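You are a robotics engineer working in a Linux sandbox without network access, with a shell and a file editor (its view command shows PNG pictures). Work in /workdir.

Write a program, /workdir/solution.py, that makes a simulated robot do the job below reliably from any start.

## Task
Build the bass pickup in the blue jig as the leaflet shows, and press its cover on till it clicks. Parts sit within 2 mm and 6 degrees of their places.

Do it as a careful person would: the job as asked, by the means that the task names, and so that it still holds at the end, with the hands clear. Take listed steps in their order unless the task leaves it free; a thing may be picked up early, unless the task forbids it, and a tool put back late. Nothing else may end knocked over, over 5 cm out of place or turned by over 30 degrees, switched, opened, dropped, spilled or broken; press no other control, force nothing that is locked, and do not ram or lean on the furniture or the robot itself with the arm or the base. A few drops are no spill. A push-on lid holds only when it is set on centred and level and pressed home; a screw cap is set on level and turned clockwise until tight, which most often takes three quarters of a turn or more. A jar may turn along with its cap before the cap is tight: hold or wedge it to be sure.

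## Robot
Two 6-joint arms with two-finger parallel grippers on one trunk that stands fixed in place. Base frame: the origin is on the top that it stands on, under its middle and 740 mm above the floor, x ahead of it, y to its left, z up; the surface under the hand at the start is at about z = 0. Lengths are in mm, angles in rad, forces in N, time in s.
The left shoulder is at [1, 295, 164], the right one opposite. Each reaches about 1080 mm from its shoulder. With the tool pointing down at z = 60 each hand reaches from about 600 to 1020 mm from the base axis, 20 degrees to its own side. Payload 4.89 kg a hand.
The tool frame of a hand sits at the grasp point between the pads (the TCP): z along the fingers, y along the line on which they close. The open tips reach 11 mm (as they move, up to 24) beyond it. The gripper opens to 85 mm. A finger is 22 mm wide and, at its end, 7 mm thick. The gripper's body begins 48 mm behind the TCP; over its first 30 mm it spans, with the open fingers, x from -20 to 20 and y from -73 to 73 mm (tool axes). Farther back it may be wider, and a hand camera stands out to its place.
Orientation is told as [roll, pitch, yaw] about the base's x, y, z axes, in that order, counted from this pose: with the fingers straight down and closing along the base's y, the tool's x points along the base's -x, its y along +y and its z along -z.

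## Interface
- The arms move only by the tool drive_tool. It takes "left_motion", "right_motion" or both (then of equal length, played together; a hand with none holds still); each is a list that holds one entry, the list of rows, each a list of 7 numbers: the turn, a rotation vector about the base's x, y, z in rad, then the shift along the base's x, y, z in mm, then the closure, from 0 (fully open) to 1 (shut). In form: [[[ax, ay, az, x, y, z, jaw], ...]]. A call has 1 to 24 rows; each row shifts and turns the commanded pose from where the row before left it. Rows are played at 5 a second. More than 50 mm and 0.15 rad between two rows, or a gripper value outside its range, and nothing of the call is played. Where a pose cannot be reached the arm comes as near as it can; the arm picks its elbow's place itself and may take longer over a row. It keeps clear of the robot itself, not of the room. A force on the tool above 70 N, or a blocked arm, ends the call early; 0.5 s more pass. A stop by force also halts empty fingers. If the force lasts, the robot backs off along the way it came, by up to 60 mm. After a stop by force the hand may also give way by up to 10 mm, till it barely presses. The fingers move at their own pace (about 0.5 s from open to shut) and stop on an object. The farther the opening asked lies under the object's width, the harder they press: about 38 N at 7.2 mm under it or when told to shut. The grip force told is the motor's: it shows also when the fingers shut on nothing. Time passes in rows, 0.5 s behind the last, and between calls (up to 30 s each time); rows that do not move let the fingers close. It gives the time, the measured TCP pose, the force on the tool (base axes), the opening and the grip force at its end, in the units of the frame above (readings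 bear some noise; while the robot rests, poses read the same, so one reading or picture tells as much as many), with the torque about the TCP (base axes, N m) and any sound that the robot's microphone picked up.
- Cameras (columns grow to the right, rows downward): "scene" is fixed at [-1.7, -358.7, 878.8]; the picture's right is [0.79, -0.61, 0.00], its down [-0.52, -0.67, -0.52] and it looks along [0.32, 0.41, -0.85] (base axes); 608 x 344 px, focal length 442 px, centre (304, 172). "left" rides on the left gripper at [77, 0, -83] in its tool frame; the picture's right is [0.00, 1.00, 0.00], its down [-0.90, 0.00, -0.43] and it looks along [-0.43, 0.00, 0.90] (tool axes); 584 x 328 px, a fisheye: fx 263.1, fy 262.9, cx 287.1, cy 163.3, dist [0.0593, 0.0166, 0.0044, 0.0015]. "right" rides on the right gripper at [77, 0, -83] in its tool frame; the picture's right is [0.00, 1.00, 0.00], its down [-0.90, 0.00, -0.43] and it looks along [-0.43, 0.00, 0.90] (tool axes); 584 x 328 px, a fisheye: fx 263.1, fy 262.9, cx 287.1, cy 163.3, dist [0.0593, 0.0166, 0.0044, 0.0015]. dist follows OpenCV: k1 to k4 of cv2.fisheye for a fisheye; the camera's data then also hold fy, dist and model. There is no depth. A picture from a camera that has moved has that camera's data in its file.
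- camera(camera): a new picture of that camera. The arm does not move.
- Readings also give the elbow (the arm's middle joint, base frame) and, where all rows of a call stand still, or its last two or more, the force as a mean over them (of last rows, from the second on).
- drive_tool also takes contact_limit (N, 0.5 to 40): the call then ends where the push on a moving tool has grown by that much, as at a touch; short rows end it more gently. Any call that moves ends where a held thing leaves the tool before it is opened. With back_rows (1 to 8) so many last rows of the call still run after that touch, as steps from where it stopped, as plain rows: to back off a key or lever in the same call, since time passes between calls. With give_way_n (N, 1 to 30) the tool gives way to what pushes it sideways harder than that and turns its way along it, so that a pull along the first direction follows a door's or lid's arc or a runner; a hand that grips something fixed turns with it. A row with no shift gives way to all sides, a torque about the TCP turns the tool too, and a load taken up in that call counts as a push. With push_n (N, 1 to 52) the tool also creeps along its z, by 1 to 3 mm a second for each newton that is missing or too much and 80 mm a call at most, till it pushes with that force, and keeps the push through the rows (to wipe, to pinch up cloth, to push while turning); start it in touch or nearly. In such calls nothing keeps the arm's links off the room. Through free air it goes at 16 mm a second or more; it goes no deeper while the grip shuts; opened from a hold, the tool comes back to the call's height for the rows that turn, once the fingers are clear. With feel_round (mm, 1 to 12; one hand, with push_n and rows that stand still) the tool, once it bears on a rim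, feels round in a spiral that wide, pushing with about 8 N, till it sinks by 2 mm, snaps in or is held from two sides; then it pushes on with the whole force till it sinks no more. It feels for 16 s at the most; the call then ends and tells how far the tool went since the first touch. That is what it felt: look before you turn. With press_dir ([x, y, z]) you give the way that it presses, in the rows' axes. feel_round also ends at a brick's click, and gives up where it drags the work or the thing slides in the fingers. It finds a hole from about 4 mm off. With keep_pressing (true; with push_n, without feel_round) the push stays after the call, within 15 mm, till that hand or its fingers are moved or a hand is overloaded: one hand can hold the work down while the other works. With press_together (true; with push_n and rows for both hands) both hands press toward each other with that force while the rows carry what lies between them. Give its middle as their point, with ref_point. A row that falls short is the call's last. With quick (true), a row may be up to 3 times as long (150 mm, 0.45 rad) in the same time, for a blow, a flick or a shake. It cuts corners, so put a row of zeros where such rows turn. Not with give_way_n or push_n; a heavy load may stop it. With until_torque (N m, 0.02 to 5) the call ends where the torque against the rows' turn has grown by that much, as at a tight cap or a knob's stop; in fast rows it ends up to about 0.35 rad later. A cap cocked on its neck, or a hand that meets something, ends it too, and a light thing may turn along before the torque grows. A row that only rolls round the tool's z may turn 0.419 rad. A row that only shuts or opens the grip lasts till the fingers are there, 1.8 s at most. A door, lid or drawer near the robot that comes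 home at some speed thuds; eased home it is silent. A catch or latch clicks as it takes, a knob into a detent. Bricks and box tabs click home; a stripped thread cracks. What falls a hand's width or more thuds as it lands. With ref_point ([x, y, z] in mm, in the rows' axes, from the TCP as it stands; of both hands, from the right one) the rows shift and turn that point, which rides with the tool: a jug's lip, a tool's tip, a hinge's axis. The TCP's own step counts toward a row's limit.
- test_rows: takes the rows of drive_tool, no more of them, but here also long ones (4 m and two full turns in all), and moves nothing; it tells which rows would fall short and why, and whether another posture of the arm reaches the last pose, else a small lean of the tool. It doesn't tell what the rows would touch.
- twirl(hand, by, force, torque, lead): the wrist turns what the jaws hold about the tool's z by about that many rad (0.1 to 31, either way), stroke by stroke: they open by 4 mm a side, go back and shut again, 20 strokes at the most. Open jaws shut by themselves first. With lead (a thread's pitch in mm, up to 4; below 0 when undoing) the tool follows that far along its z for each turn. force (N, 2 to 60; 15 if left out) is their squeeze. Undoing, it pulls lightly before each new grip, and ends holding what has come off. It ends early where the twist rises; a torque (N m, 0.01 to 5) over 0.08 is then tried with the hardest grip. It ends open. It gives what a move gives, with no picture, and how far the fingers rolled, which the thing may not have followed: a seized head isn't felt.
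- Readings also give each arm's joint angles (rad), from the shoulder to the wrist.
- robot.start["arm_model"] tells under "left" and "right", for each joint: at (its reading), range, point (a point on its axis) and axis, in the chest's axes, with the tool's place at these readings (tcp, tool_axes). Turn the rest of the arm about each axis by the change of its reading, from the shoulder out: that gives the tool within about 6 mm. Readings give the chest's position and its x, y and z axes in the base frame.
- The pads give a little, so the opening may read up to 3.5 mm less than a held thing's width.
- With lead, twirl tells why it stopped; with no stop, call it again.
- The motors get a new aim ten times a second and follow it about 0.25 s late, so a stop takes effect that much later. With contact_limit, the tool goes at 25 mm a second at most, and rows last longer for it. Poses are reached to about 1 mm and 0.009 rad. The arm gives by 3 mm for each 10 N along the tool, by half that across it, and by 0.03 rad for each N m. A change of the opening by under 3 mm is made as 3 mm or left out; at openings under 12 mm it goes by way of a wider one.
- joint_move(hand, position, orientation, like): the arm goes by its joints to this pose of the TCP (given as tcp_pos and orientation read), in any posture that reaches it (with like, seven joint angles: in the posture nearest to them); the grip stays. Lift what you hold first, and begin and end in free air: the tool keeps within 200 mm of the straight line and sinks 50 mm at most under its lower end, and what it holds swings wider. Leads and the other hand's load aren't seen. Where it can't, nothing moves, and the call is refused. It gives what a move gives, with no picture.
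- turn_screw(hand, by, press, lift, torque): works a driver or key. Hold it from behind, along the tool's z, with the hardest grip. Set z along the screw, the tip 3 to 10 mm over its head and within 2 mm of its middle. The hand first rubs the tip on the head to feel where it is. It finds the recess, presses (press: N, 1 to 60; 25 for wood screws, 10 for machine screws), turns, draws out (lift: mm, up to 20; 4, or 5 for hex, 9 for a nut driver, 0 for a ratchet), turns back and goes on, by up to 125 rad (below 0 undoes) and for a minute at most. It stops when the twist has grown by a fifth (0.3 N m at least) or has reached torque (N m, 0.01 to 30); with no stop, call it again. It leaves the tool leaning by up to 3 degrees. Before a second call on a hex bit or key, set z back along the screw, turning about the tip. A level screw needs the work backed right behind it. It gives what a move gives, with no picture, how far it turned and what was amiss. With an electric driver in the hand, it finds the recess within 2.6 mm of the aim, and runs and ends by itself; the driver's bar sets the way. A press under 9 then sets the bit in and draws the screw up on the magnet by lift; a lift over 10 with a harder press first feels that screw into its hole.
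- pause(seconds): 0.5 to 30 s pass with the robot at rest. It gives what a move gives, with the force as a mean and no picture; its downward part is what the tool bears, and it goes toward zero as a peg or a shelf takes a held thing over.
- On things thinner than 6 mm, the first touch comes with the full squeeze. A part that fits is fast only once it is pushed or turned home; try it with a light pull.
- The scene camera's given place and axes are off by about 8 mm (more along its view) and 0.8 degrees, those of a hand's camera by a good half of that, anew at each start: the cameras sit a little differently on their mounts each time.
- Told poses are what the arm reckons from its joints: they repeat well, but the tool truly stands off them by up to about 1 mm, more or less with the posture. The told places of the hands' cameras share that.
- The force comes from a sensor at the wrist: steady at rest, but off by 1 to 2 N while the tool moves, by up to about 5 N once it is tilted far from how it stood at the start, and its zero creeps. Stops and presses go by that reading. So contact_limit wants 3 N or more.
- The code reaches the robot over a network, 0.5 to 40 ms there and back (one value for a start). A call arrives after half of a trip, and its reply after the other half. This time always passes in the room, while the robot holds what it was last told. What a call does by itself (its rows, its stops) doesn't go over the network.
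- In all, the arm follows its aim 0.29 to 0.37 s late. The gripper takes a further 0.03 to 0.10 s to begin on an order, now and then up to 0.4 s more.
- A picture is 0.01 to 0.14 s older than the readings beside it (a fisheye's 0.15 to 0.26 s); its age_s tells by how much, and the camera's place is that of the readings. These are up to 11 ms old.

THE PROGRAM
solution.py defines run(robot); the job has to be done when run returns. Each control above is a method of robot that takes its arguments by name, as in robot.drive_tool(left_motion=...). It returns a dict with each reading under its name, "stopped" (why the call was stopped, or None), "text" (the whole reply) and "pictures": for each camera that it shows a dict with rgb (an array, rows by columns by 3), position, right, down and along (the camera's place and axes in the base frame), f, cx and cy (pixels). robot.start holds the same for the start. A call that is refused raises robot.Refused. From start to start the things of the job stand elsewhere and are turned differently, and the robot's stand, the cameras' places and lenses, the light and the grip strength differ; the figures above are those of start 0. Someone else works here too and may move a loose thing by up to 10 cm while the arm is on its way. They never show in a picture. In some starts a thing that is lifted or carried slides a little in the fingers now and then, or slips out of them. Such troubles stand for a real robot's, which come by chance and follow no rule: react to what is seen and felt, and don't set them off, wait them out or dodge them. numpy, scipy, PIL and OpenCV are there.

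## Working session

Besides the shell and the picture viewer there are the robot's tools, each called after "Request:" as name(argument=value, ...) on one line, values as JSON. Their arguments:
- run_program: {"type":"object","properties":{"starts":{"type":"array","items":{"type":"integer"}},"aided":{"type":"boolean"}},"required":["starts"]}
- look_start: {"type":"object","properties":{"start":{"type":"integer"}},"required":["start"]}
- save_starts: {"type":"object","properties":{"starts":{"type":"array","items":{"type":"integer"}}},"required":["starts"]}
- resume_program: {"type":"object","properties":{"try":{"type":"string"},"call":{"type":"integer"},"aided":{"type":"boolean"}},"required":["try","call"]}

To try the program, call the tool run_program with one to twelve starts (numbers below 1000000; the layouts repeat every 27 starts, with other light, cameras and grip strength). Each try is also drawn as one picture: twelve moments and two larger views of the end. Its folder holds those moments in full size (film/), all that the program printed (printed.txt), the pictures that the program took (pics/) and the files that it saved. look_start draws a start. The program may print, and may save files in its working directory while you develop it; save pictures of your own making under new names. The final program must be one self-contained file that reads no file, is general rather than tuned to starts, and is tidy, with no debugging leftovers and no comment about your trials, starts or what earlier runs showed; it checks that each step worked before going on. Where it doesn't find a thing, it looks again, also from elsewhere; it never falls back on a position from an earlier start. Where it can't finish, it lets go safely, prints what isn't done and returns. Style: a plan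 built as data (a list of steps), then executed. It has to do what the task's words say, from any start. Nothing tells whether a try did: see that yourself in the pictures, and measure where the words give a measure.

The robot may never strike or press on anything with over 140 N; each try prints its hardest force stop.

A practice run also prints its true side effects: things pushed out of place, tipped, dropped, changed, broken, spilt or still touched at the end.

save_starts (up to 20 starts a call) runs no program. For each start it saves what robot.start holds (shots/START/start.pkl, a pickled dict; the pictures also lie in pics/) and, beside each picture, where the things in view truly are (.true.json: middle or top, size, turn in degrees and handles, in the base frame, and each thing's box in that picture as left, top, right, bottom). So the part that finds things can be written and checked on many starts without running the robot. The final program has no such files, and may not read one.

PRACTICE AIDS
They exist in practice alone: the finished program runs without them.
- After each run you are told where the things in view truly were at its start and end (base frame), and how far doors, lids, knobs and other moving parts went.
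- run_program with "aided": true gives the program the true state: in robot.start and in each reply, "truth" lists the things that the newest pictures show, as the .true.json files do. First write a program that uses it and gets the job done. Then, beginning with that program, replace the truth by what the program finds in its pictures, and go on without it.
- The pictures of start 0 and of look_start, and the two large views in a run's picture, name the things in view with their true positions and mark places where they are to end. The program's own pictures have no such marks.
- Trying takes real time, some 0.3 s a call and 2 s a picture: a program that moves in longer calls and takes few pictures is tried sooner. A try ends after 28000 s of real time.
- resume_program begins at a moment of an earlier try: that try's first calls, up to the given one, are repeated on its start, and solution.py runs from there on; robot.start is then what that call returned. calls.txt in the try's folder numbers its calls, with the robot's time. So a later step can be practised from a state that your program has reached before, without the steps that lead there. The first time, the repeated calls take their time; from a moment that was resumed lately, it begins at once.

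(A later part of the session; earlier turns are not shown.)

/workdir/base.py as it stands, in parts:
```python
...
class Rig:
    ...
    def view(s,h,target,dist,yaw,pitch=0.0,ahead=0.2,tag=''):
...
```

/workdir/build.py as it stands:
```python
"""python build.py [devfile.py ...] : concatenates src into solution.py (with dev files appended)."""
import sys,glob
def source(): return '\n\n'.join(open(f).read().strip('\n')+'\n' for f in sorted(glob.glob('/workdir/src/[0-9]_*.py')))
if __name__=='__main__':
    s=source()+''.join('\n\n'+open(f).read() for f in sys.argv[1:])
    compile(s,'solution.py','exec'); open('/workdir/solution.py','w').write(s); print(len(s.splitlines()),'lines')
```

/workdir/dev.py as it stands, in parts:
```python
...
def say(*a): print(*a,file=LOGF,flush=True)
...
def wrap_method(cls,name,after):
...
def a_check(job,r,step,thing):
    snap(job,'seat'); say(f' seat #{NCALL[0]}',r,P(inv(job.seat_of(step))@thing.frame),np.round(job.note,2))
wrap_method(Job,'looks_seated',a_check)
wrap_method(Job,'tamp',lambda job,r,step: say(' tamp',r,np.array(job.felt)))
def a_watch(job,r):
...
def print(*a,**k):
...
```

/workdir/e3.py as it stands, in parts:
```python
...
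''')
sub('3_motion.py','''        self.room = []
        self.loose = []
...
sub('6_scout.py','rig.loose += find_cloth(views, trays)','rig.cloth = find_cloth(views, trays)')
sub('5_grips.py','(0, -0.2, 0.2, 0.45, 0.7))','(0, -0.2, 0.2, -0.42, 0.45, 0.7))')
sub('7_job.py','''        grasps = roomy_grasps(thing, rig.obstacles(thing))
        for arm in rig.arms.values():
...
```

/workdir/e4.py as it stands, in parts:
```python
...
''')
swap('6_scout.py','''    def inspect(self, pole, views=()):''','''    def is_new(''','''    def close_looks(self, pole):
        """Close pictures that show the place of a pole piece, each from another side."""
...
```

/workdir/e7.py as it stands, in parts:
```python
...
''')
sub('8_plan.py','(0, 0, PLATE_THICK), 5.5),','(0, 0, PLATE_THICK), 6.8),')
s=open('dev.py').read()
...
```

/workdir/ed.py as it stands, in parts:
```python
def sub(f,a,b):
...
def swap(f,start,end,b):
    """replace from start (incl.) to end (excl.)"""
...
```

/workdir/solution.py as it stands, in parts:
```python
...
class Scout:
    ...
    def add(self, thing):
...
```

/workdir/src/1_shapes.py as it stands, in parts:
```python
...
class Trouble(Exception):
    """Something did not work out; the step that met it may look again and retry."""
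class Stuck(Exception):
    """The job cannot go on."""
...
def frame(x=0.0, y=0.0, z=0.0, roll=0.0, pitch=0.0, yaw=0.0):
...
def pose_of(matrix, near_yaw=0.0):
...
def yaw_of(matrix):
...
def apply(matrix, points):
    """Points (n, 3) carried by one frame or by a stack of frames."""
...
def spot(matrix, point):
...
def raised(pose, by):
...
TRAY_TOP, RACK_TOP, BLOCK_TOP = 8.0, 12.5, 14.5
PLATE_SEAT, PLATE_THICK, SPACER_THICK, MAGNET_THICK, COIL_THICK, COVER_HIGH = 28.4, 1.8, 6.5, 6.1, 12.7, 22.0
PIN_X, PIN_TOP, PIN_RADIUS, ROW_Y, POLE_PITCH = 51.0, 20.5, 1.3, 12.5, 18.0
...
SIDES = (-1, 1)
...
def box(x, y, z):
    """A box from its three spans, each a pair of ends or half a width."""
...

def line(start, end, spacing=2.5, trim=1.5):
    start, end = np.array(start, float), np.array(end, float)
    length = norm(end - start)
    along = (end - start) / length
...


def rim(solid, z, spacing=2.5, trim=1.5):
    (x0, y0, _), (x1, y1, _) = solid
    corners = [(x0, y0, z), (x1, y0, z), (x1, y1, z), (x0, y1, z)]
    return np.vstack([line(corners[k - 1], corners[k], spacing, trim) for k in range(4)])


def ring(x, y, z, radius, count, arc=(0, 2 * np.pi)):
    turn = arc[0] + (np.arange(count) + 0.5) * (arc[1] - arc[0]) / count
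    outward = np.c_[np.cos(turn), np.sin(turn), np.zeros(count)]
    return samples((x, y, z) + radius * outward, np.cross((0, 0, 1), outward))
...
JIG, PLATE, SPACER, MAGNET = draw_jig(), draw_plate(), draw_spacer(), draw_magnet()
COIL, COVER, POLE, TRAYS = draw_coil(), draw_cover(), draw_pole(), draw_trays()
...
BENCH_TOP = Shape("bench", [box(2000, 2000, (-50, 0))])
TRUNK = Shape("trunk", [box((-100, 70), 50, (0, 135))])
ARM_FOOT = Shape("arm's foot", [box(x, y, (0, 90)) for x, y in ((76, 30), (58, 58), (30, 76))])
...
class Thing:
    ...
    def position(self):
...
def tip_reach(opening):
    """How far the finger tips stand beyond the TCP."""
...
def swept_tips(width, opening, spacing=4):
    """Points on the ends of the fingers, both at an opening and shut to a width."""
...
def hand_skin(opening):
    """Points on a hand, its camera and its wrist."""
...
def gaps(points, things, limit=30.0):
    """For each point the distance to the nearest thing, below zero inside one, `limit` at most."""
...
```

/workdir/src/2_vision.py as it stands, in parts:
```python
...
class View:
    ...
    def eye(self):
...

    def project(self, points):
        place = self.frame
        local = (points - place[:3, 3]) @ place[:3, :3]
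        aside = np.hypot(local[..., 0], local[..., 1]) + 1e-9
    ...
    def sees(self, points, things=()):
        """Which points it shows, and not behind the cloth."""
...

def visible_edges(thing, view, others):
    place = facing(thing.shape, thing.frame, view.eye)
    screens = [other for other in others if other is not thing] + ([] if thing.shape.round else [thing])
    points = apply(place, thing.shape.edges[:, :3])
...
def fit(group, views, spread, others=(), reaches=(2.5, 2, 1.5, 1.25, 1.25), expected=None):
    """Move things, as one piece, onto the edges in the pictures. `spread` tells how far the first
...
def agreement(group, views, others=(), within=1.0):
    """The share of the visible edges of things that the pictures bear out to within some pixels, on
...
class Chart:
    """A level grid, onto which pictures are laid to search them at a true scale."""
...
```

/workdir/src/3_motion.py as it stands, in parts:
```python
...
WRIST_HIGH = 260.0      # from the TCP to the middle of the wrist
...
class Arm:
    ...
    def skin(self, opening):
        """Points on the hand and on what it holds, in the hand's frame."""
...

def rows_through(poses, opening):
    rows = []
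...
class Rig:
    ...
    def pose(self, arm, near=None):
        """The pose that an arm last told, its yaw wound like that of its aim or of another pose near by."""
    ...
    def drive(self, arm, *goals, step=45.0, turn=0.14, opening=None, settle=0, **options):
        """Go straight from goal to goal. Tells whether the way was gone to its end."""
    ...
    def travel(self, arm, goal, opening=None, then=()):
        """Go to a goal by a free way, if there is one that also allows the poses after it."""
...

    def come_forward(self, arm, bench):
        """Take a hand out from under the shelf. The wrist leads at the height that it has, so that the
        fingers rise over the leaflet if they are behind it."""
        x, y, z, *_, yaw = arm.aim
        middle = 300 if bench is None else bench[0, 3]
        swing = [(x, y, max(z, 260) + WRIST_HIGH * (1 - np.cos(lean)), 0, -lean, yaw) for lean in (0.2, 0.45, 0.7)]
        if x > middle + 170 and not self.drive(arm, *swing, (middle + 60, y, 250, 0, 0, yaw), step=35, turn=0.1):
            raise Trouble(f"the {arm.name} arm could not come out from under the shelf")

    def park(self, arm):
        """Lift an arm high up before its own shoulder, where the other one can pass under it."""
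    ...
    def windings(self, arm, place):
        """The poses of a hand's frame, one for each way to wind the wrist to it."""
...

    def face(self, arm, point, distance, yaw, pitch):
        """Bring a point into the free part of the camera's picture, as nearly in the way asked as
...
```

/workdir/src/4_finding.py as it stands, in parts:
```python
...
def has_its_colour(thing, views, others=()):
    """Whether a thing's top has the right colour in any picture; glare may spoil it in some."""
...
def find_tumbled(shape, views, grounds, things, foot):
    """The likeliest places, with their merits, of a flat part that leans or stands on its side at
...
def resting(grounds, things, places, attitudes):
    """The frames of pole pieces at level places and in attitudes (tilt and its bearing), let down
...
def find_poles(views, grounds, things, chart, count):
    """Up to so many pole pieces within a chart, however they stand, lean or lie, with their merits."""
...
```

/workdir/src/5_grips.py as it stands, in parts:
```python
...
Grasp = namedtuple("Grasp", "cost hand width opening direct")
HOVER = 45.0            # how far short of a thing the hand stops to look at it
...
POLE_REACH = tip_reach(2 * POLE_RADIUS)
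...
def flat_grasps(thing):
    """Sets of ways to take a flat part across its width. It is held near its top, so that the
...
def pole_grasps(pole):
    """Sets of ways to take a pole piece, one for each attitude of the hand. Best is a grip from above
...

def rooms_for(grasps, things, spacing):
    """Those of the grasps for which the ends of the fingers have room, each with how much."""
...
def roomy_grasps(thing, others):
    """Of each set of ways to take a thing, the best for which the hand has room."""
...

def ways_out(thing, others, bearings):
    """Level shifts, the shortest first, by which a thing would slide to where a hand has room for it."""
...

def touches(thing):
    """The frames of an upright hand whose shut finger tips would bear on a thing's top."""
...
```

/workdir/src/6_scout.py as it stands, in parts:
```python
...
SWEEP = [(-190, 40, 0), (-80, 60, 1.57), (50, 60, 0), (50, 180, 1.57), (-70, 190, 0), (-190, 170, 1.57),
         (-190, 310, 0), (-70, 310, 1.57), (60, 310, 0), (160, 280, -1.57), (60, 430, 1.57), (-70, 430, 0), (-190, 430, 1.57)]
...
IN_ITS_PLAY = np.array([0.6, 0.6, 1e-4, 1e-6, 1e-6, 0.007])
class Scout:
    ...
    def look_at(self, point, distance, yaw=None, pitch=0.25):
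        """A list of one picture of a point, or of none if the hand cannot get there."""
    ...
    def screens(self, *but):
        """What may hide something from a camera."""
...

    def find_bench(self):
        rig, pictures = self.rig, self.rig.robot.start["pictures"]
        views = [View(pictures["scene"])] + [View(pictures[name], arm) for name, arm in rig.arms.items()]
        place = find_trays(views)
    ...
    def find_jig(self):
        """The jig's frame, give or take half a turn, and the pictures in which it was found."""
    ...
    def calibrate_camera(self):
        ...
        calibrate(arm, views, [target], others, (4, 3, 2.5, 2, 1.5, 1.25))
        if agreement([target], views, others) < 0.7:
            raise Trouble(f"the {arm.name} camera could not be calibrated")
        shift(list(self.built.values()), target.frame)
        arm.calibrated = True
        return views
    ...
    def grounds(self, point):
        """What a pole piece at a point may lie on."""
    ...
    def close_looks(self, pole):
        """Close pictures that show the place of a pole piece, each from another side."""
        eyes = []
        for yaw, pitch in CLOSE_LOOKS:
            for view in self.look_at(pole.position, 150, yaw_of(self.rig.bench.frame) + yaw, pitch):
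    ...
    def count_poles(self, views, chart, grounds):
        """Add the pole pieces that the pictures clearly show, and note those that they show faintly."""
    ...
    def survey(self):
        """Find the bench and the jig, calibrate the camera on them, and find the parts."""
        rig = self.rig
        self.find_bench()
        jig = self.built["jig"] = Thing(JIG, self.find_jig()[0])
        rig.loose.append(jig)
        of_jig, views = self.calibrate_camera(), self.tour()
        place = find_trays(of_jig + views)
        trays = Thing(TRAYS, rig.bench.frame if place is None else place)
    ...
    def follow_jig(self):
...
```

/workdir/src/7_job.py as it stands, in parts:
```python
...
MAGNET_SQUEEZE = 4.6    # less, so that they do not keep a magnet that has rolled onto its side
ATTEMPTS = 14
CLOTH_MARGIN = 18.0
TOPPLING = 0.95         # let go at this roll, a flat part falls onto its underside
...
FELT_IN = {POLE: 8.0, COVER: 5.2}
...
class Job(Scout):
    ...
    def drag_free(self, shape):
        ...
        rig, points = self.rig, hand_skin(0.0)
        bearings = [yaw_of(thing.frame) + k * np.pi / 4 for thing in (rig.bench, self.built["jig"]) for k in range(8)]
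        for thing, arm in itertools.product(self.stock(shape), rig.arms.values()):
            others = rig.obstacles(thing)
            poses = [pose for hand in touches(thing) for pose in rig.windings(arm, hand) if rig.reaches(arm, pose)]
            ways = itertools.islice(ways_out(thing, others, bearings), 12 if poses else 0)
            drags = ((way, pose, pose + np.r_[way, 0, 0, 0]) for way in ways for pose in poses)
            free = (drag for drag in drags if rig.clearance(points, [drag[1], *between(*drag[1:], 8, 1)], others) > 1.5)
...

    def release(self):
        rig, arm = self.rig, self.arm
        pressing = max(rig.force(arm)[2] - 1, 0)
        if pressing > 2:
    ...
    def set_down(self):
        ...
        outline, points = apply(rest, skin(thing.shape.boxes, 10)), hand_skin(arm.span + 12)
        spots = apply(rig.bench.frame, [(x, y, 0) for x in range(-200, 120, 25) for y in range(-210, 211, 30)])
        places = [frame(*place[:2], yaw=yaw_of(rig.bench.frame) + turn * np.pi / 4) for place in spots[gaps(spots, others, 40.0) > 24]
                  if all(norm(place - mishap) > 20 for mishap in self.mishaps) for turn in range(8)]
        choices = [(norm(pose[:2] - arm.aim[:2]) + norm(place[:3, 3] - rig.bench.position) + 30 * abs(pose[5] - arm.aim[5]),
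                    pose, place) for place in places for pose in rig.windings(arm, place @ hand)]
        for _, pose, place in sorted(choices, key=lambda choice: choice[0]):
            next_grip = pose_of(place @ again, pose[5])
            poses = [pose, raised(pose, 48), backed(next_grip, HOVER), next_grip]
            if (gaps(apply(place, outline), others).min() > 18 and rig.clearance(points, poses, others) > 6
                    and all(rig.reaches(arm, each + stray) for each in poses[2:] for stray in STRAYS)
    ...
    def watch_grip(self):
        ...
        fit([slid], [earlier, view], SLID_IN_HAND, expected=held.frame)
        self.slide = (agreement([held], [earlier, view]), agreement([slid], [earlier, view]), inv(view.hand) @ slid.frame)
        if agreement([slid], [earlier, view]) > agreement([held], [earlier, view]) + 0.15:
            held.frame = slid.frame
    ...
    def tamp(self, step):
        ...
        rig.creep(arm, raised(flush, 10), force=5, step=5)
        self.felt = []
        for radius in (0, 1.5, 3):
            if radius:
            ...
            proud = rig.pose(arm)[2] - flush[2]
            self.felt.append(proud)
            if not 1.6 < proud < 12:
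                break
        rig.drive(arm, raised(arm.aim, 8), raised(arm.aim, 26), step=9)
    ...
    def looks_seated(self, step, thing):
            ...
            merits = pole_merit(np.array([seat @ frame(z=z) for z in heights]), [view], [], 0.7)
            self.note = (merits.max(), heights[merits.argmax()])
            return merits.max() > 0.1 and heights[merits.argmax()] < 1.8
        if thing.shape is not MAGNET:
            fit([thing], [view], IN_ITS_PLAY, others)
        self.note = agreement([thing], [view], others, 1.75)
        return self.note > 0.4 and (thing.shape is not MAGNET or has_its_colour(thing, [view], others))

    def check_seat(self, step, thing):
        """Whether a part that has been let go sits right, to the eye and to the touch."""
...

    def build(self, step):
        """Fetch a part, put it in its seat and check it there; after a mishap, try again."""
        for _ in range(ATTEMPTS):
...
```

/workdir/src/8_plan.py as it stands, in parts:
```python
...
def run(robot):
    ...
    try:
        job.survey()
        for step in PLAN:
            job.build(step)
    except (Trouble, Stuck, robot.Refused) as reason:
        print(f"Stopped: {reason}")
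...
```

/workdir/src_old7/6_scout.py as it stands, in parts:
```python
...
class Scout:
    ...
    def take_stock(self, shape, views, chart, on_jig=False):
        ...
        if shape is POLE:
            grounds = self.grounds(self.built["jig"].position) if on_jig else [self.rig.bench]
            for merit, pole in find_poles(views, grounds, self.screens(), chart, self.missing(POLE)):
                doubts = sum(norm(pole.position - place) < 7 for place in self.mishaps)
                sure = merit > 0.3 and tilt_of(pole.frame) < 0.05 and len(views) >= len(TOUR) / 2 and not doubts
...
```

```bash
cd /workdir; cat ed.py; cat > e32.py <<'E'
from ed import *
swap('3_motion.py','    def come_forward(self','    def park(self','''    def come_forward(self, arm, bench):
        """Take a hand out from under the shelf. The wrist leads and sinks, while the fingers rise
        over the leaflet if they are behind it."""
        x, y, z, *_, yaw = arm.aim
        middle = 300 if bench is None else bench[0, 3]
        swing = [(x, y, max(z - 8, 260 + WRIST_HIGH * (1 - np.cos(lean))), 0, -lean, yaw) for lean in (0.2, 0.45, 0.7)]
        if x > middle + 170 and not self.drive(arm, *swing, (middle + 60, y, 250, 0, 0, yaw), step=35, turn=0.1):
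            raise Trouble(f"the {arm.name} arm could not come out from under the shelf")

''')
sub('7_job.py','''        self.felt = []
''','')
sub('7_job.py','''            self.felt.append(proud)
            if not 1.6 < proud < 12:
''','''            if not 1.6 < proud < (12 if shape in FELT_IN else LONGEST_DROP):
''')
sub('7_job.py','''        self.slide = (agreement([held], [earlier, view]), agreement([slid], [earlier, view]), inv(view.hand) @ slid.frame)
''','')
sub('7_job.py','''            self.note = (merits.max(), heights[merits.argmax()])
''','')
sub('7_job.py','''        if thing.shape is not MAGNET:
            fit([thing], [view], IN_ITS_PLAY, others)
        self.note = agreement([thing], [view], others, 1.75)
        return self.note > 0.4 and (thing.shape is not MAGNET or has_its_colour(thing, [view], others))
''','''        if thing.shape is not MAGNET:
            fit([thing], [view], IN_ITS_PLAY, others)
        elif not has_its_colour(thing, [view], others):
            return False
        return agreement([thing], [view], others, 1.75) > 0.4
''')
swap('5_grips.py','def ways_out(','def touches(','''def ways_out(thing, others, frames):
    """Level shifts along and between the axes of frames by which a thing can slide: first the
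    shortest to where a hand has room for it, then those that lead farthest from other things."""
    outline, passed = apply(thing.frame, skin(thing.shape.boxes, 6)), []
    allowed = np.minimum(gaps(outline, others), 0) - 1.2
    ways = [frame(yaw=yaw_of(each) + k * np.pi / 4)[:3, 0] for each in frames for k in range(8)]
    for length in range(15, 160, 10):
        ways = [way for way in ways
                if all((gaps(outline + (length - less) * way, others) > allowed).all() for less in (10, 5, 0))]
        for way in ways:
            if roomy_grasps(Thing(thing.shape, frame(*(length - 10) * way) @ thing.frame), others):
                yield length * way
            passed.append(length * way)
    beside = [other for other in others if other.shape is not BENCH_TOP]
    yield from sorted(passed, key=lambda way: -gaps(outline + way, beside).mean())


''')
sub('7_job.py','''        bearings = [yaw_of(thing.frame) + k * np.pi / 4 for thing in (rig.bench, self.built["jig"]) for k in range(8)]
''','')
sub('7_job.py','''            ways = itertools.islice(ways_out(thing, others, bearings), 12 if poses else 0)
''','''            frames = [each.frame for each in (rig.bench, self.built["jig"], thing)]
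            ways = itertools.islice(ways_out(thing, others, frames), 16 if poses else 0)
''')
sub('6_scout.py','''        if agreement([target], views, others) < 0.7:
''','''        if agreement([target], views, others) < 0.7:
            arm.mount = np.eye(4)
            self.follow_jig()
''')
sub('6_scout.py','''        self.find_bench()
        jig = self.built["jig"] = Thing(JIG, self.find_jig()[0])
        rig.loose.append(jig)
''','''        self.find_bench()
        rig.loose, self.faint = [], []
        jig = self.built["jig"] = Thing(JIG, self.find_jig()[0])
        rig.loose.append(jig)
''')
sub('7_job.py','''    def build(self, step):
''','''    def prepare(self):
        """Survey the bench; after a mishap, begin anew."""
        for _ in range(SURVEYS):
            try:
                return self.survey()
            except Trouble as trouble:
                print(f"survey: {trouble}")
        raise Stuck("the bench could not be surveyed")

    def build(self, step):
''')
sub('7_job.py','ATTEMPTS = 14\n','SURVEYS, ATTEMPTS = 4, 14\n')
sub('8_plan.py','job.survey()','job.prepare()')
sub('8_plan.py','except (Trouble, Stuck, robot.Refused)','except (Stuck, robot.Refused)')
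s=open('dev.py').read()
s=s.replace(",np.round(job.note,2))",",0 if thing.shape is POLE else round(agreement([thing],job.views[-1:],job.screens(thing),1.75),2))")
s=s.replace("say(' tamp',r,np.array(job.felt))","say(' tamp',r,round(PROUD[0],2))")
s=s.replace("wrap_method(Job,'tamp',","""PROUD=[0]
def a_creep(rig,r,arm,*a): PROUD[1:]=[rig.pose(arm)[2]]
wrap_method(Rig,'creep',a_creep)
def a_tamp(job,r,step): PROUD[0]=PROUD[1]-(job.seat_of(step)[2,3]+step.shape.face[0,2]+tip_reach(TAMP_OPENINGS.get(step.shape,0.0)))
wrap_method(Job,'tamp',a_tamp)
wrap_method(Job,'tamp',""")
open('dev.py','w').write(s)
E
python e32.py; python build.py; export OMP_NUM_THREADS=1 OPENBLAS_NUM_THREADS=1; cat >> t84.py <<'E'
    case('031_start205',4,MAGNET,[323.1,241.81,0.36,-0.08,0.46,174.05],False)
    case('031_start205',4,MAGNET,[323.1,243.81,0.36,-0.08,0.46,180],False)
    case('031_start205',4,MAGNET,[323.1,231.81,0.36,-0.08,0.46,180],False)
    case('031_start205',1,SPACER,[323.1,238.81,0.36,-0.08,0.46,178],False)
E
python t84.py
```

```text
def sub(f,a,b):
    s=open('/workdir/src/'+f).read(); assert s.count(a)==1,(f,s.count(a),a); open('/workdir/src/'+f,'w').write(s.replace(a,b))
def swap(f,start,end,b):
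    """replace from start (incl.) to end (excl.)"""
    s=open('/workdir/src/'+f).read(); assert s.count(start)==1,(f,start,s.count(start)); i=s.index(start); j=s.index(end,i+1) if end else len(s); open('/workdir/src/'+f,'w').write(s[:i]+b+s[j:])
2218 lines
none in stock; built ['jig', 'baseplate', 'far spacer', 'near spacer', 'far magnet']
028_start156 [313.52 191.22   7.36  91.49  -1.57 177.63] grasps [np.float64(18.4), np.float64(18.4), np.float64(20.4), np.float64(20.4)]
   (array([334.38, 194.11,  33.61,  -1.49,   1.57,  -2.37]), np.float64(6.1), np.float64(18.1), False)
028_start158 [219.44 180.34   0.27   0.32  -0.31  65.26] grasps [np.float64(1.9), np.float64(1.9), np.float64(3.0), np.float64(3.0), np.float64(3.1), np.float64(3.1), np.float64(3.4), np.float64(3.4), np.float64(4.2), np.float64(4.2), np.float64(4.3), np.float64(4.3), np.float64(4.5), np.float64(4.5), np.float64(4.6), np.float64(4.6), np.float64(5.7), np.float64(5.7), np.float64(5.8), np.float64(5.8), np.float64(5.8), np.float64(5.8), np.float64(5.9), np.float64(5.9), np.float64(7.3), np.float64(7.3), np.float64(7.4), np.float64(7.4), np.float64(7.8), np.float64(7.8), np.float64(7.9), np.float64(7.9), np.float64(9.3), np.float64(9.3), np.float64(9.4), np.float64(9.4), np.float64(9.7), np.float64(9.7), np.float64(10.0), np.float64(10.0), np.float64(11.3), np.float64(11.3), np.float64(11.4), np.float64(11.4)]
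   (array([219.51, 180.15,  26.77,   0.32,  -0.31,  65.26]), np.float64(12.0), np.float64(24.0), True)
028_start139 [324.38  26.42   5.65 -27.98  -0.02  14.79] grasps []
   None
drag [-75.     0.13   0.  ]
0.7905819416046143
019_start113 [321.12 -32.4    9.03  18.45   0.07 174.53] grasps []
   None
drag [44.79 -4.33  0.  ]
0.9316420555114746
019_start114 [246.15 223.4    0.04  -0.09  -0.02 168.8 ] grasps []
   None
drag [ 0.41 25.    0.  ]
0.4843258857727051
031_start205 [323.1  241.81   0.36  -0.08   0.46 174.05] grasps []
   None
drag [24.87 -2.59  0.  ]
0.34343695640563965
031_start205 [323.1  243.81   0.36  -0.08   0.46 180.  ] grasps []
   None
drag [-125.      0.06    0.  ]
1.4881677627563477
031_start205 [323.1  231.81   0.36  -0.08   0.46 180.  ] grasps []
   None
drag [25.   -0.01 -0.  ]
0.3309054374694824
031_start205 [323.1  238.81   0.47  -0.08   0.46 178.  ] grasps []
   None
drag [-125.      0.06    0.  ]
0.9433495998382568
```

```bash
cd /workdir; awk 'length>120{print FILENAME":"FNR": "length}' src/*.py; python - <<'E'
import ast,re,collections
s=open('/workdir/solution.py').read(); t=ast.parse(s)
words=collections.Counter(re.findall(r'[A-Za-z_]\w*',s))
defs=set()
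for n in ast.walk(t):
    if isinstance(n,(ast.FunctionDef,ast.ClassDef)): defs.add(n.name)
    if isinstance(n,ast.Name) and isinstance(n.ctx,ast.Store): defs.add(n.id)
    if isinstance(n,ast.Attribute) and isinstance(n.ctx,ast.Store): defs.add(n.attr)
    if isinstance(n,ast.arg): defs.add(n.arg)
print([d for d in defs if words[d]<2])
# unused locals
for f in ast.walk(t):
    if isinstance(f,ast.FunctionDef):
        st={n.id for n in ast.walk(f) if isinstance(n,ast.Name) and isinstance(n.ctx,ast.Store)}|{a.arg for a in f.args.args}
        ld={n.id for n in ast.walk(f) if isinstance(n,ast.Name) and isinstance(n.ctx,ast.Load)}
        u=st-ld-{'_','self'}
        if u: print(f.name,u)
# attributes stored never loaded
st={n.attr for n in ast.walk(t) if isinstance(n,ast.Attribute) and isinstance(n.ctx,ast.Store)}
ld={n.attr for n in ast.walk(t) if isinstance(n,ast.Attribute) and isinstance(n.ctx,ast.Load)}
print(st-ld)
# functions without docstring
print([f.name for f in ast.walk(t) if isinstance(f,ast.FunctionDef) and not ast.get_docstring(f) and len(f.body)>3])
E
```

```text
src/1_shapes.py:171: 122
src/1_shapes.py:325: 123
src/2_vision.py:124: 122
src/3_motion.py:107: 122
src/3_motion.py:193: 125
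src/3_motion.py:213: 123
src/4_finding.py:39: 128
src/4_finding.py:41: 126
src/4_finding.py:231: 126
src/5_grips.py:37: 121
src/5_grips.py:95: 121
src/5_grips.py:97: 128
src/6_scout.py:9: 126
src/6_scout.py:122: 124
src/6_scout.py:132: 123
src/6_scout.py:166: 123
src/6_scout.py:216: 130
src/6_scout.py:229: 124
src/6_scout.py:232: 122
src/7_job.py:168: 134
src/7_job.py:170: 124
src/7_job.py:215: 125
src/7_job.py:226: 128
src/8_plan.py:10: 121
['__post_init__']
windings {'arm'}
set()
['frame', 'line', 'draw_jig', 'draw_spacer', 'draw_coil', 'draw_cover', 'camera_frame', 'visible_edges', '__post_init__', '__init__', 'project', '__init__', '__init__', '__init__', 'find_bench', 'release']
```

```bash
cd /workdir; awk 'length>120{print FILENAME":"FNR": "$0}' src/*.py; grep -n 'windings' src/*.py dev.py t51.py t84.py | cut -c1-170
```

```text
src/1_shapes.py:171:     pins = [box(PIN_RADIUS, PIN_RADIUS, (0, PIN_TOP)) + (PIN_X * end, ROW_Y * side, 0) for end in SIDES for side in SIDES]
src/1_shapes.py:325:             boxes = boxes[((boxes[:, 0] < local[some].max(0) + limit) & (boxes[:, 1] > local[some].min(0) - limit)).all(1)]
src/2_vision.py:124:                 cv2.line(known, (16 * start).astype(int), (16 * end).astype(int), (y * y - x * x, -2 * x * y), 3, shift=4)
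src/3_motion.py:107:         self.body = [Thing(TRUNK, np.eye(4))] + [Thing(ARM_FOOT, frame(*arm.points[0, :2])) for arm in self.arms.values()]
src/3_motion.py:193:         return [len(rows) - int(row) for row in re.findall(r"\d+", listed[1])] if listed else [len(rows)] * ("short" in text)
src/3_motion.py:213:             way = [pose for pose, before in zip(level + [goal], [arm.aim] + level) if norm(pose - before) > 1e-6] or [goal]
src/4_finding.py:39:     core = np.vstack([low + (high - low) * np.linspace((0.1, 0.5, 0.5), (0.9, 0.5, 0.5), 9) for low, high in thing.shape.boxes])
src/4_finding.py:41:     return min(low, gap) > -3 and min(low - BLOCK_TOP, gap) < 4 and (gaps(apply(thing.frame, core), others) < 0).mean() < 0.25
src/4_finding.py:231:     frames = np.vstack([resting(grounds, things, some, attitudes) for some in np.array_split(places, len(places) // 100 + 1)])
src/5_grips.py:37:         yield [Grasp(cost + (play < 8), hand, width, width + play, direct and thing.shape is kind) for play in (12, 6.5)]
src/5_grips.py:95:     near, close = ([other for other in others if gaps(thing.position[None], [other], far)[0] < far] for far in (330, 90))
src/5_grips.py:97:         likely = sorted((grasp.cost + 6 / (1 + room), k, grasp) for k, (grasp, room) in enumerate(rooms_for(grasps, close, 12)))
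src/6_scout.py:9:          (-190, 310, 0), (-70, 310, 1.57), (60, 310, 0), (160, 280, -1.57), (60, 430, 1.57), (-70, 430, 0), (-190, 430, 1.57)]
src/6_scout.py:122:                 if view.sees(pole.position[None], self.screens(pole))[0] and all(norm(view.eye - eye) > 25 for eye in eyes):
src/6_scout.py:132:             found = find_poles(pole.views, self.grounds(pole.position), others, Chart(pole.position[:2], (12, 12), 1.5), 1)
src/6_scout.py:166:             return self.count_poles(views, chart, self.grounds(self.built["jig"].position) if on_jig else [self.rig.bench])
src/6_scout.py:216:                 found = [item for foot in (12.0, 38.0)[:1 + on_jig] for item in find_tumbled(shape, views, grounds, others, foot)]
src/6_scout.py:229:                 views += [view for x, y, yaw in stops for view in self.look_at([x0 + x, y0 + y, 8 + 22 * on_jig], 190, yaw)]
src/6_scout.py:232:             views = [view for x, y, yaw in SWEEP for view in self.look_at(spot(bench, (x, y * side, 0)), 230, yaw * side)]
src/7_job.py:168:         places = [frame(*place[:2], yaw=yaw_of(rig.bench.frame) + turn * np.pi / 4) for place in spots[gaps(spots, others, 40.0) > 24]
src/7_job.py:170:         choices = [(norm(pose[:2] - arm.aim[:2]) + norm(place[:3, 3] - rig.bench.position) + 30 * abs(pose[5] - arm.aim[5]),
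src/7_job.py:215:             stops = sorted(apply(jig, [(0, 84 * side, 0) for side in SIDES]), key=lambda stop: norm(stop - self.arm.aim[:3]))
src/7_job.py:226:         return any(rig.travel(arm, hover, then=[raised(pose, 20), pose]) for pose in poses for hover in self.hovers(step, pose))
src/8_plan.py:10:     *[Step(f"{row} spacer", SPACER, "baseplate", (0, y, PLATE_THICK), PIN_TOP - PLATE_THICK) for row, y in ROWS.items()],
src/3_motion.py:256:    def windings(self, arm, place):
src/3_motion.py:272:            for pose in sorted(self.windings(arm, place), key=lambda p: abs(p[5] - arm.aim[5])):
src/7_job.py:40:                       for grasp in grasps for pose in rig.windings(arm, grasp.hand)]
src/7_job.py:53:            poses = [pose for hand in touches(thing) for pose in rig.windings(arm, hand) if rig.reaches(arm, pose)]
src/7_job.py:171:                    pose, place) for place in places for pose in rig.windings(arm, place @ hand)]
src/7_job.py:193:        poses = [pose for turn in HALF_TURNS for pose in self.rig.windings(arm, seat @ turn @ inv(arm.grip))]
src/7_job.py:300:        flush = min((pose for turn in HALF_TURNS for pose in rig.windings(arm, hand @ turn)),
```

```bash
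cd /workdir; cat > e33.py <<'E'
from ed import *
import re
sub('1_shapes.py','''    pins = [box(PIN_RADIUS, PIN_RADIUS, (0, PIN_TOP)) + (PIN_X * end, ROW_Y * side, 0) for end in SIDES for side in SIDES]
''','''    pin = box(PIN_RADIUS, PIN_RADIUS, (0, PIN_TOP))
    pins = [pin + (PIN_X * end, ROW_Y * side, 0) for end in SIDES for side in SIDES]
''')
sub('1_shapes.py','''            boxes = boxes[((boxes[:, 0] < local[some].max(0) + limit) & (boxes[:, 1] > local[some].min(0) - limit)).all(1)]
''','''            low, high = local[some].min(0) - limit, local[some].max(0) + limit
            boxes = boxes[((boxes[:, 0] < high) & (boxes[:, 1] > low)).all(1)]
''')
sub('2_vision.py','''                cv2.line(known, (16 * start).astype(int), (16 * end).astype(int), (y * y - x * x, -2 * x * y), 3, shift=4)
''','''                doubled = (y * y - x * x, -2 * x * y)
                cv2.line(known, (16 * start).astype(int), (16 * end).astype(int), doubled, 3, shift=4)
''')
sub('3_motion.py','''        self.body = [Thing(TRUNK, np.eye(4))] + [Thing(ARM_FOOT, frame(*arm.points[0, :2])) for arm in self.arms.values()]
''','''        feet = [Thing(ARM_FOOT, frame(*arm.points[0, :2])) for arm in self.arms.values()]
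        self.body = [Thing(TRUNK, np.eye(4)), *feet]
''')
sub('3_motion.py','''        return [len(rows) - int(row) for row in re.findall(r"\\d+", listed[1])] if listed else [len(rows)] * ("short" in text)
''','''        if listed:
            return [len(rows) - int(row) for row in re.findall(r"\\d+", listed[1])]
        return [len(rows)] if "short" in text else []
''')
sub('3_motion.py','''            way = [pose for pose, before in zip(level + [goal], [arm.aim] + level) if norm(pose - before) > 1e-6] or [goal]
''','''            legs = zip([arm.aim] + level, level + [goal])
            way = [end for start, end in legs if norm(end - start) > 1e-6] or [goal]
''')
swap('3_motion.py','    def windings(self','    def face(self','')
sub('3_motion.py','''def rows_through(''','''def windings(hand):
    """The poses of a hand's frame, one for each way to wind the wrist to it."""
    poses = [pose_of(hand) + [0, 0, 0, 0, 0, turns * 2 * np.pi] for turns in (-1, 0, 1)]
    return [pose for pose in poses if abs(pose[5]) < 4.7]


def rows_through(''')
for f in ('3_motion.py','7_job.py'):
    s=open('src/'+f).read(); s=re.sub(r'(self\.rig|self|rig)\.windings\(arm, ','windings(',s); open('src/'+f,'w').write(s)
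sub('4_finding.py','''    core = np.vstack([low + (high - low) * np.linspace((0.1, 0.5, 0.5), (0.9, 0.5, 0.5), 9) for low, high in thing.shape.boxes])
    low, gap = points[:, 2].min(), gaps(points, others).min()
    return min(low, gap) > -3 and min(low - BLOCK_TOP, gap) < 4 and (gaps(apply(thing.frame, core), others) < 0).mean() < 0.25
''','''    spine = np.linspace((0.1, 0.5, 0.5), (0.9, 0.5, 0.5), 9)
    core = apply(thing.frame, np.vstack([low + (high - low) * spine for low, high in thing.shape.boxes]))
    low, gap = points[:, 2].min(), gaps(points, others).min()
    return min(low, gap) > -3 and min(low - BLOCK_TOP, gap) < 4 and (gaps(core, others) < 0).mean() < 0.25
''')
sub('4_finding.py','''    frames = np.vstack([resting(grounds, things, some, attitudes) for some in np.array_split(places, len(places) // 100 + 1)])
''','''    lots = np.array_split(places, len(places) // 100 + 1)
    frames = np.vstack([resting(grounds, things, lot, attitudes) for lot in lots])
''')
sub('5_grips.py','''        yield [Grasp(cost + (play < 8), hand, width, width + play, direct and thing.shape is kind) for play in (12, 6.5)]
''','''        yield [Grasp(cost + (play < 8), hand, width, width + play, direct and thing.shape is kind)
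               for play in (12, 6.5)]
''')
swap('5_grips.py','def rooms_for(','def ways_out(','''def with_room(grasps, things, spacing):
    """Those of the grasps for which the ends of the fingers have room, the best first."""
    if not grasps:
        return []
    tips = [apply(grasp.hand, swept_tips(grasp.width, grasp.opening, spacing)) for grasp in grasps]
    rooms = np.minimum.reduceat(gaps(np.vstack(tips), things, 8.0), np.cumsum([0, *map(len, tips[:-1])]))
    return sorted(((grasp.cost + 6 / (1 + room), grasp) for grasp, room in zip(grasps, rooms) if room > 0.4),
                  key=lambda item: item[0])


def roomy_grasps(thing, others):
    """Of each set of ways to take a thing, the best for which the hand has room."""
    def within(distance):
        return [other for other in others if gaps(thing.position[None], [other], distance)[0] < distance]

    near, close, found = within(330), within(90), []
    for grasps in pole_grasps(thing) if thing.shape is POLE else flat_grasps(thing):
        likely = [grasp for _, grasp in with_room(grasps, close, 12)[:60]]
        for cost, grasp in with_room(likely, close, 4)[:4]:
            points = hand_skin(grasp.opening)
            points = points[points[:, 2] > 9 - POLE_REACH]
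            if gaps(apply(grasp.hand, np.vstack([points, points + [0, 0, HOVER / 2]])), near, 8.0).min() > 1:
                found.append(grasp._replace(cost=cost))
                break
    return found


''')
sub('5_grips.py','''"""Those of the grasps for which the ends of the fingers have room, the best first."""''','''"""Those of the grasps for which the ends of the fingers have room, the best first, each after its
    cost with regard to that room."""''')
sub('6_scout.py','''         (-190, 310, 0), (-70, 310, 1.57), (60, 310, 0), (160, 280, -1.57), (60, 430, 1.57), (-70, 430, 0), (-190, 430, 1.57)]
''','''         (-190, 310, 0), (-70, 310, 1.57), (60, 310, 0), (160, 280, -1.57),
         (60, 430, 1.57), (-70, 430, 0), (-190, 430, 1.57)]
''')
sub('6_scout.py','''        eyes = []
''','''        eyes, others = [], self.screens(pole)
''')
sub('6_scout.py','''view.sees(pole.position[None], self.screens(pole))[0] and all''','''view.sees(pole.position[None], others)[0] and all''')
sub('6_scout.py','''            found = find_poles(pole.views, self.grounds(pole.position), others, Chart(pole.position[:2], (12, 12), 1.5), 1)
''','''            chart = Chart(pole.position[:2], (12, 12), 1.5)
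            found = find_poles(pole.views, self.grounds(pole.position), others, chart, 1)
''')
sub('6_scout.py','''            return self.count_poles(views, chart, self.grounds(self.built["jig"].position) if on_jig else [self.rig.bench])
''','''            grounds = self.grounds(self.built["jig"].position) if on_jig else [self.rig.bench]
            return self.count_poles(views, chart, grounds)
''')
sub('6_scout.py','''                found = [item for foot in (12.0, 38.0)[:1 + on_jig] for item in find_tumbled(shape, views, grounds, others, foot)]
''','''                feet = (12.0, 38.0) if on_jig else (12.0,)
                found = [item for foot in feet for item in find_tumbled(shape, views, grounds, others, foot)]
''')
sub('6_scout.py','''                views += [view for x, y, yaw in stops for view in self.look_at([x0 + x, y0 + y, 8 + 22 * on_jig], 190, yaw)]
''','''                for x, y, yaw in stops:
                    views += self.look_at([x0 + x, y0 + y, 30 if on_jig else 8], 190, yaw)
''')
sub('6_scout.py','''            views = [view for x, y, yaw in SWEEP for view in self.look_at(spot(bench, (x, y * side, 0)), 230, yaw * side)]
''','''            views = [view for x, y, yaw in SWEEP
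                     for view in self.look_at(spot(bench, (x, y * side, 0)), 230, yaw * side)]
''')
swap('7_job.py','        spots = apply(rig.bench.frame, [(x','            next_grip = pose_of','''        spots = apply(rig.bench.frame, [(x, y, 0) for x in range(-200, 120, 25) for y in range(-210, 211, 30)])
        free = [point for point in spots[gaps(spots, others, 40.0) > 24]
                if all(norm(point - mishap) > 20 for mishap in self.mishaps)]
        places = [frame(*point[:2], yaw=yaw_of(rig.bench.frame) + k * np.pi / 4) for point in free for k in range(8)]
        choices = [(norm(pose[:2] - arm.aim[:2]) + norm(place[:3, 3] - rig.bench.position)
                    + 30 * abs(pose[5] - arm.aim[5]), pose, place)
                   for place in places for pose in windings(place @ hand)]
        for _, pose, place in sorted(choices, key=lambda choice: choice[0]):
''')
sub('7_job.py','''            stops = sorted(apply(jig, [(0, 84 * side, 0) for side in SIDES]), key=lambda stop: norm(stop - self.arm.aim[:3]))
''','''            stops = sorted(apply(jig, [(0, -84, 0), (0, 84, 0)]), key=lambda stop: norm(stop - self.arm.aim[:3]))
''')
sub('7_job.py','''        return any(rig.travel(arm, hover, then=[raised(pose, 20), pose]) for pose in poses for hover in self.hovers(step, pose))
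''','''        return any(rig.travel(arm, hover, then=[raised(pose, 20), pose])
                   for pose in poses for hover in self.hovers(step, pose))
''')
sub('8_plan.py','''PIN_TOP - PLATE_THICK) for row, y in ROWS.items()],''','''PIN_TOP - PLATE_THICK)
      for row, y in ROWS.items()],''')
sub('7_job.py','''    def release(self):
''','''    def release(self):
        """Ease off, open the fingers and draw them back."""
''')
sub('6_scout.py','''    def find_bench(self):
''','''    def find_bench(self):
        """Find roughly where the trays are, and bring both arms into the open."""
''')
sub('2_vision.py','''def visible_edges(thing, view, others):
''','''def visible_edges(thing, view, others):
    """The edge samples of a thing that a picture shows, and the frame in which they hold."""
''')
sub('2_vision.py','''    def project(self, points):
''','''    def project(self, points):
        """The pixels of points in space."""
''')
sub('1_shapes.py','''def line(start, end, spacing=2.5, trim=1.5):
''','''def line(start, end, spacing=2.5, trim=1.5):
    """The samples of a straight edge, short of its ends."""
''')
sub('1_shapes.py','''def rim(solid, z, spacing=2.5, trim=1.5):
''','''def rim(solid, z, spacing=2.5, trim=1.5):
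    """The samples of the four edges of a box at a height."""
''')
sub('1_shapes.py','''def ring(x, y, z, radius, count, arc=(0, 2 * np.pi)):
''','''def ring(x, y, z, radius, count, arc=(0, 2 * np.pi)):
    """The samples of a level circle, or of an arc of it."""
''')
E
export OMP_NUM_THREADS=1 OPENBLAS_NUM_THREADS=1; python t51.py 017_start101 > /tmp/a.txt; python e33.py && python build.py; awk 'length>120{print FILENAME":"FNR": "$0}' src/*.py; python t51.py 017_start101 > /tmp/b.txt; diff <(sed 's/ [0-9.]*$//' /tmp/a.txt) <(sed 's/ [0-9.]*$//' /tmp/b.txt); tail -3 /tmp/b.txt; python t84.py | cut -c1-100
```

```text
2247 lines
near pole piece 5 312 1.4
    right [ 467.84 -119.67    7.97   -0.01    0.39   89.88] hand [ -0.    -0.    30.55   0.     0.   180.  ] 56.6 63.1 2.4 True
cover 330 0.3
none in stock; built ['jig', 'baseplate', 'far spacer', 'near spacer', 'far magnet']
028_start156 [313.52 191.22   7.36  91.49  -1.57 177.63] grasps [np.float64(18.4), np.float64(18.4),
   (array([334.38, 194.11,  33.61,  -1.49,   1.57,  -2.37]), np.float64(6.1), np.float64(18.1), Fals
028_start158 [219.44 180.34   0.27   0.32  -0.31  65.26] grasps [np.float64(1.9), np.float64(1.9), n
   (array([219.51, 180.15,  26.77,   0.32,  -0.31,  65.26]), np.float64(12.0), np.float64(24.0), Tru
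028_start139 [324.38  26.42   5.65 -27.98  -0.02  14.79] grasps []
   None
drag [-75.     0.13   0.  ]
1.0216915607452393
019_start113 [321.12 -32.4    9.03  18.45   0.07 174.53] grasps []
   None
drag [44.79 -4.33  0.  ]
1.2020103931427002
019_start114 [246.15 223.4    0.04  -0.09  -0.02 168.8 ] grasps []
   None
drag [ 0.41 25.    0.  ]
0.6451375484466553
031_start205 [323.1  241.81   0.36  -0.08   0.46 174.05] grasps []
   None
drag [24.87 -2.59  0.  ]
0.4468083381652832
031_start205 [323.1  243.81   0.36  -0.08   0.46 180.  ] grasps []
   None
drag [-125.      0.06    0.  ]
2.0400519371032715
031_start205 [323.1  231.81   0.36  -0.08   0.46 180.  ] grasps []
   None
drag [25.   -0.01 -0.  ]
0.45287108421325684
031_start205 [323.1  238.81   0.47  -0.08   0.46 178.  ] grasps []
   None
drag [-125.      0.06    0.  ]
1.2234570980072021
```

```bash
cd /workdir; cp -r src src_old10; cat cfg.py; python build.py dev.py cfg.py
```

```text
STOP_AT=99; DROPS=(2,1)
2413 lines
```

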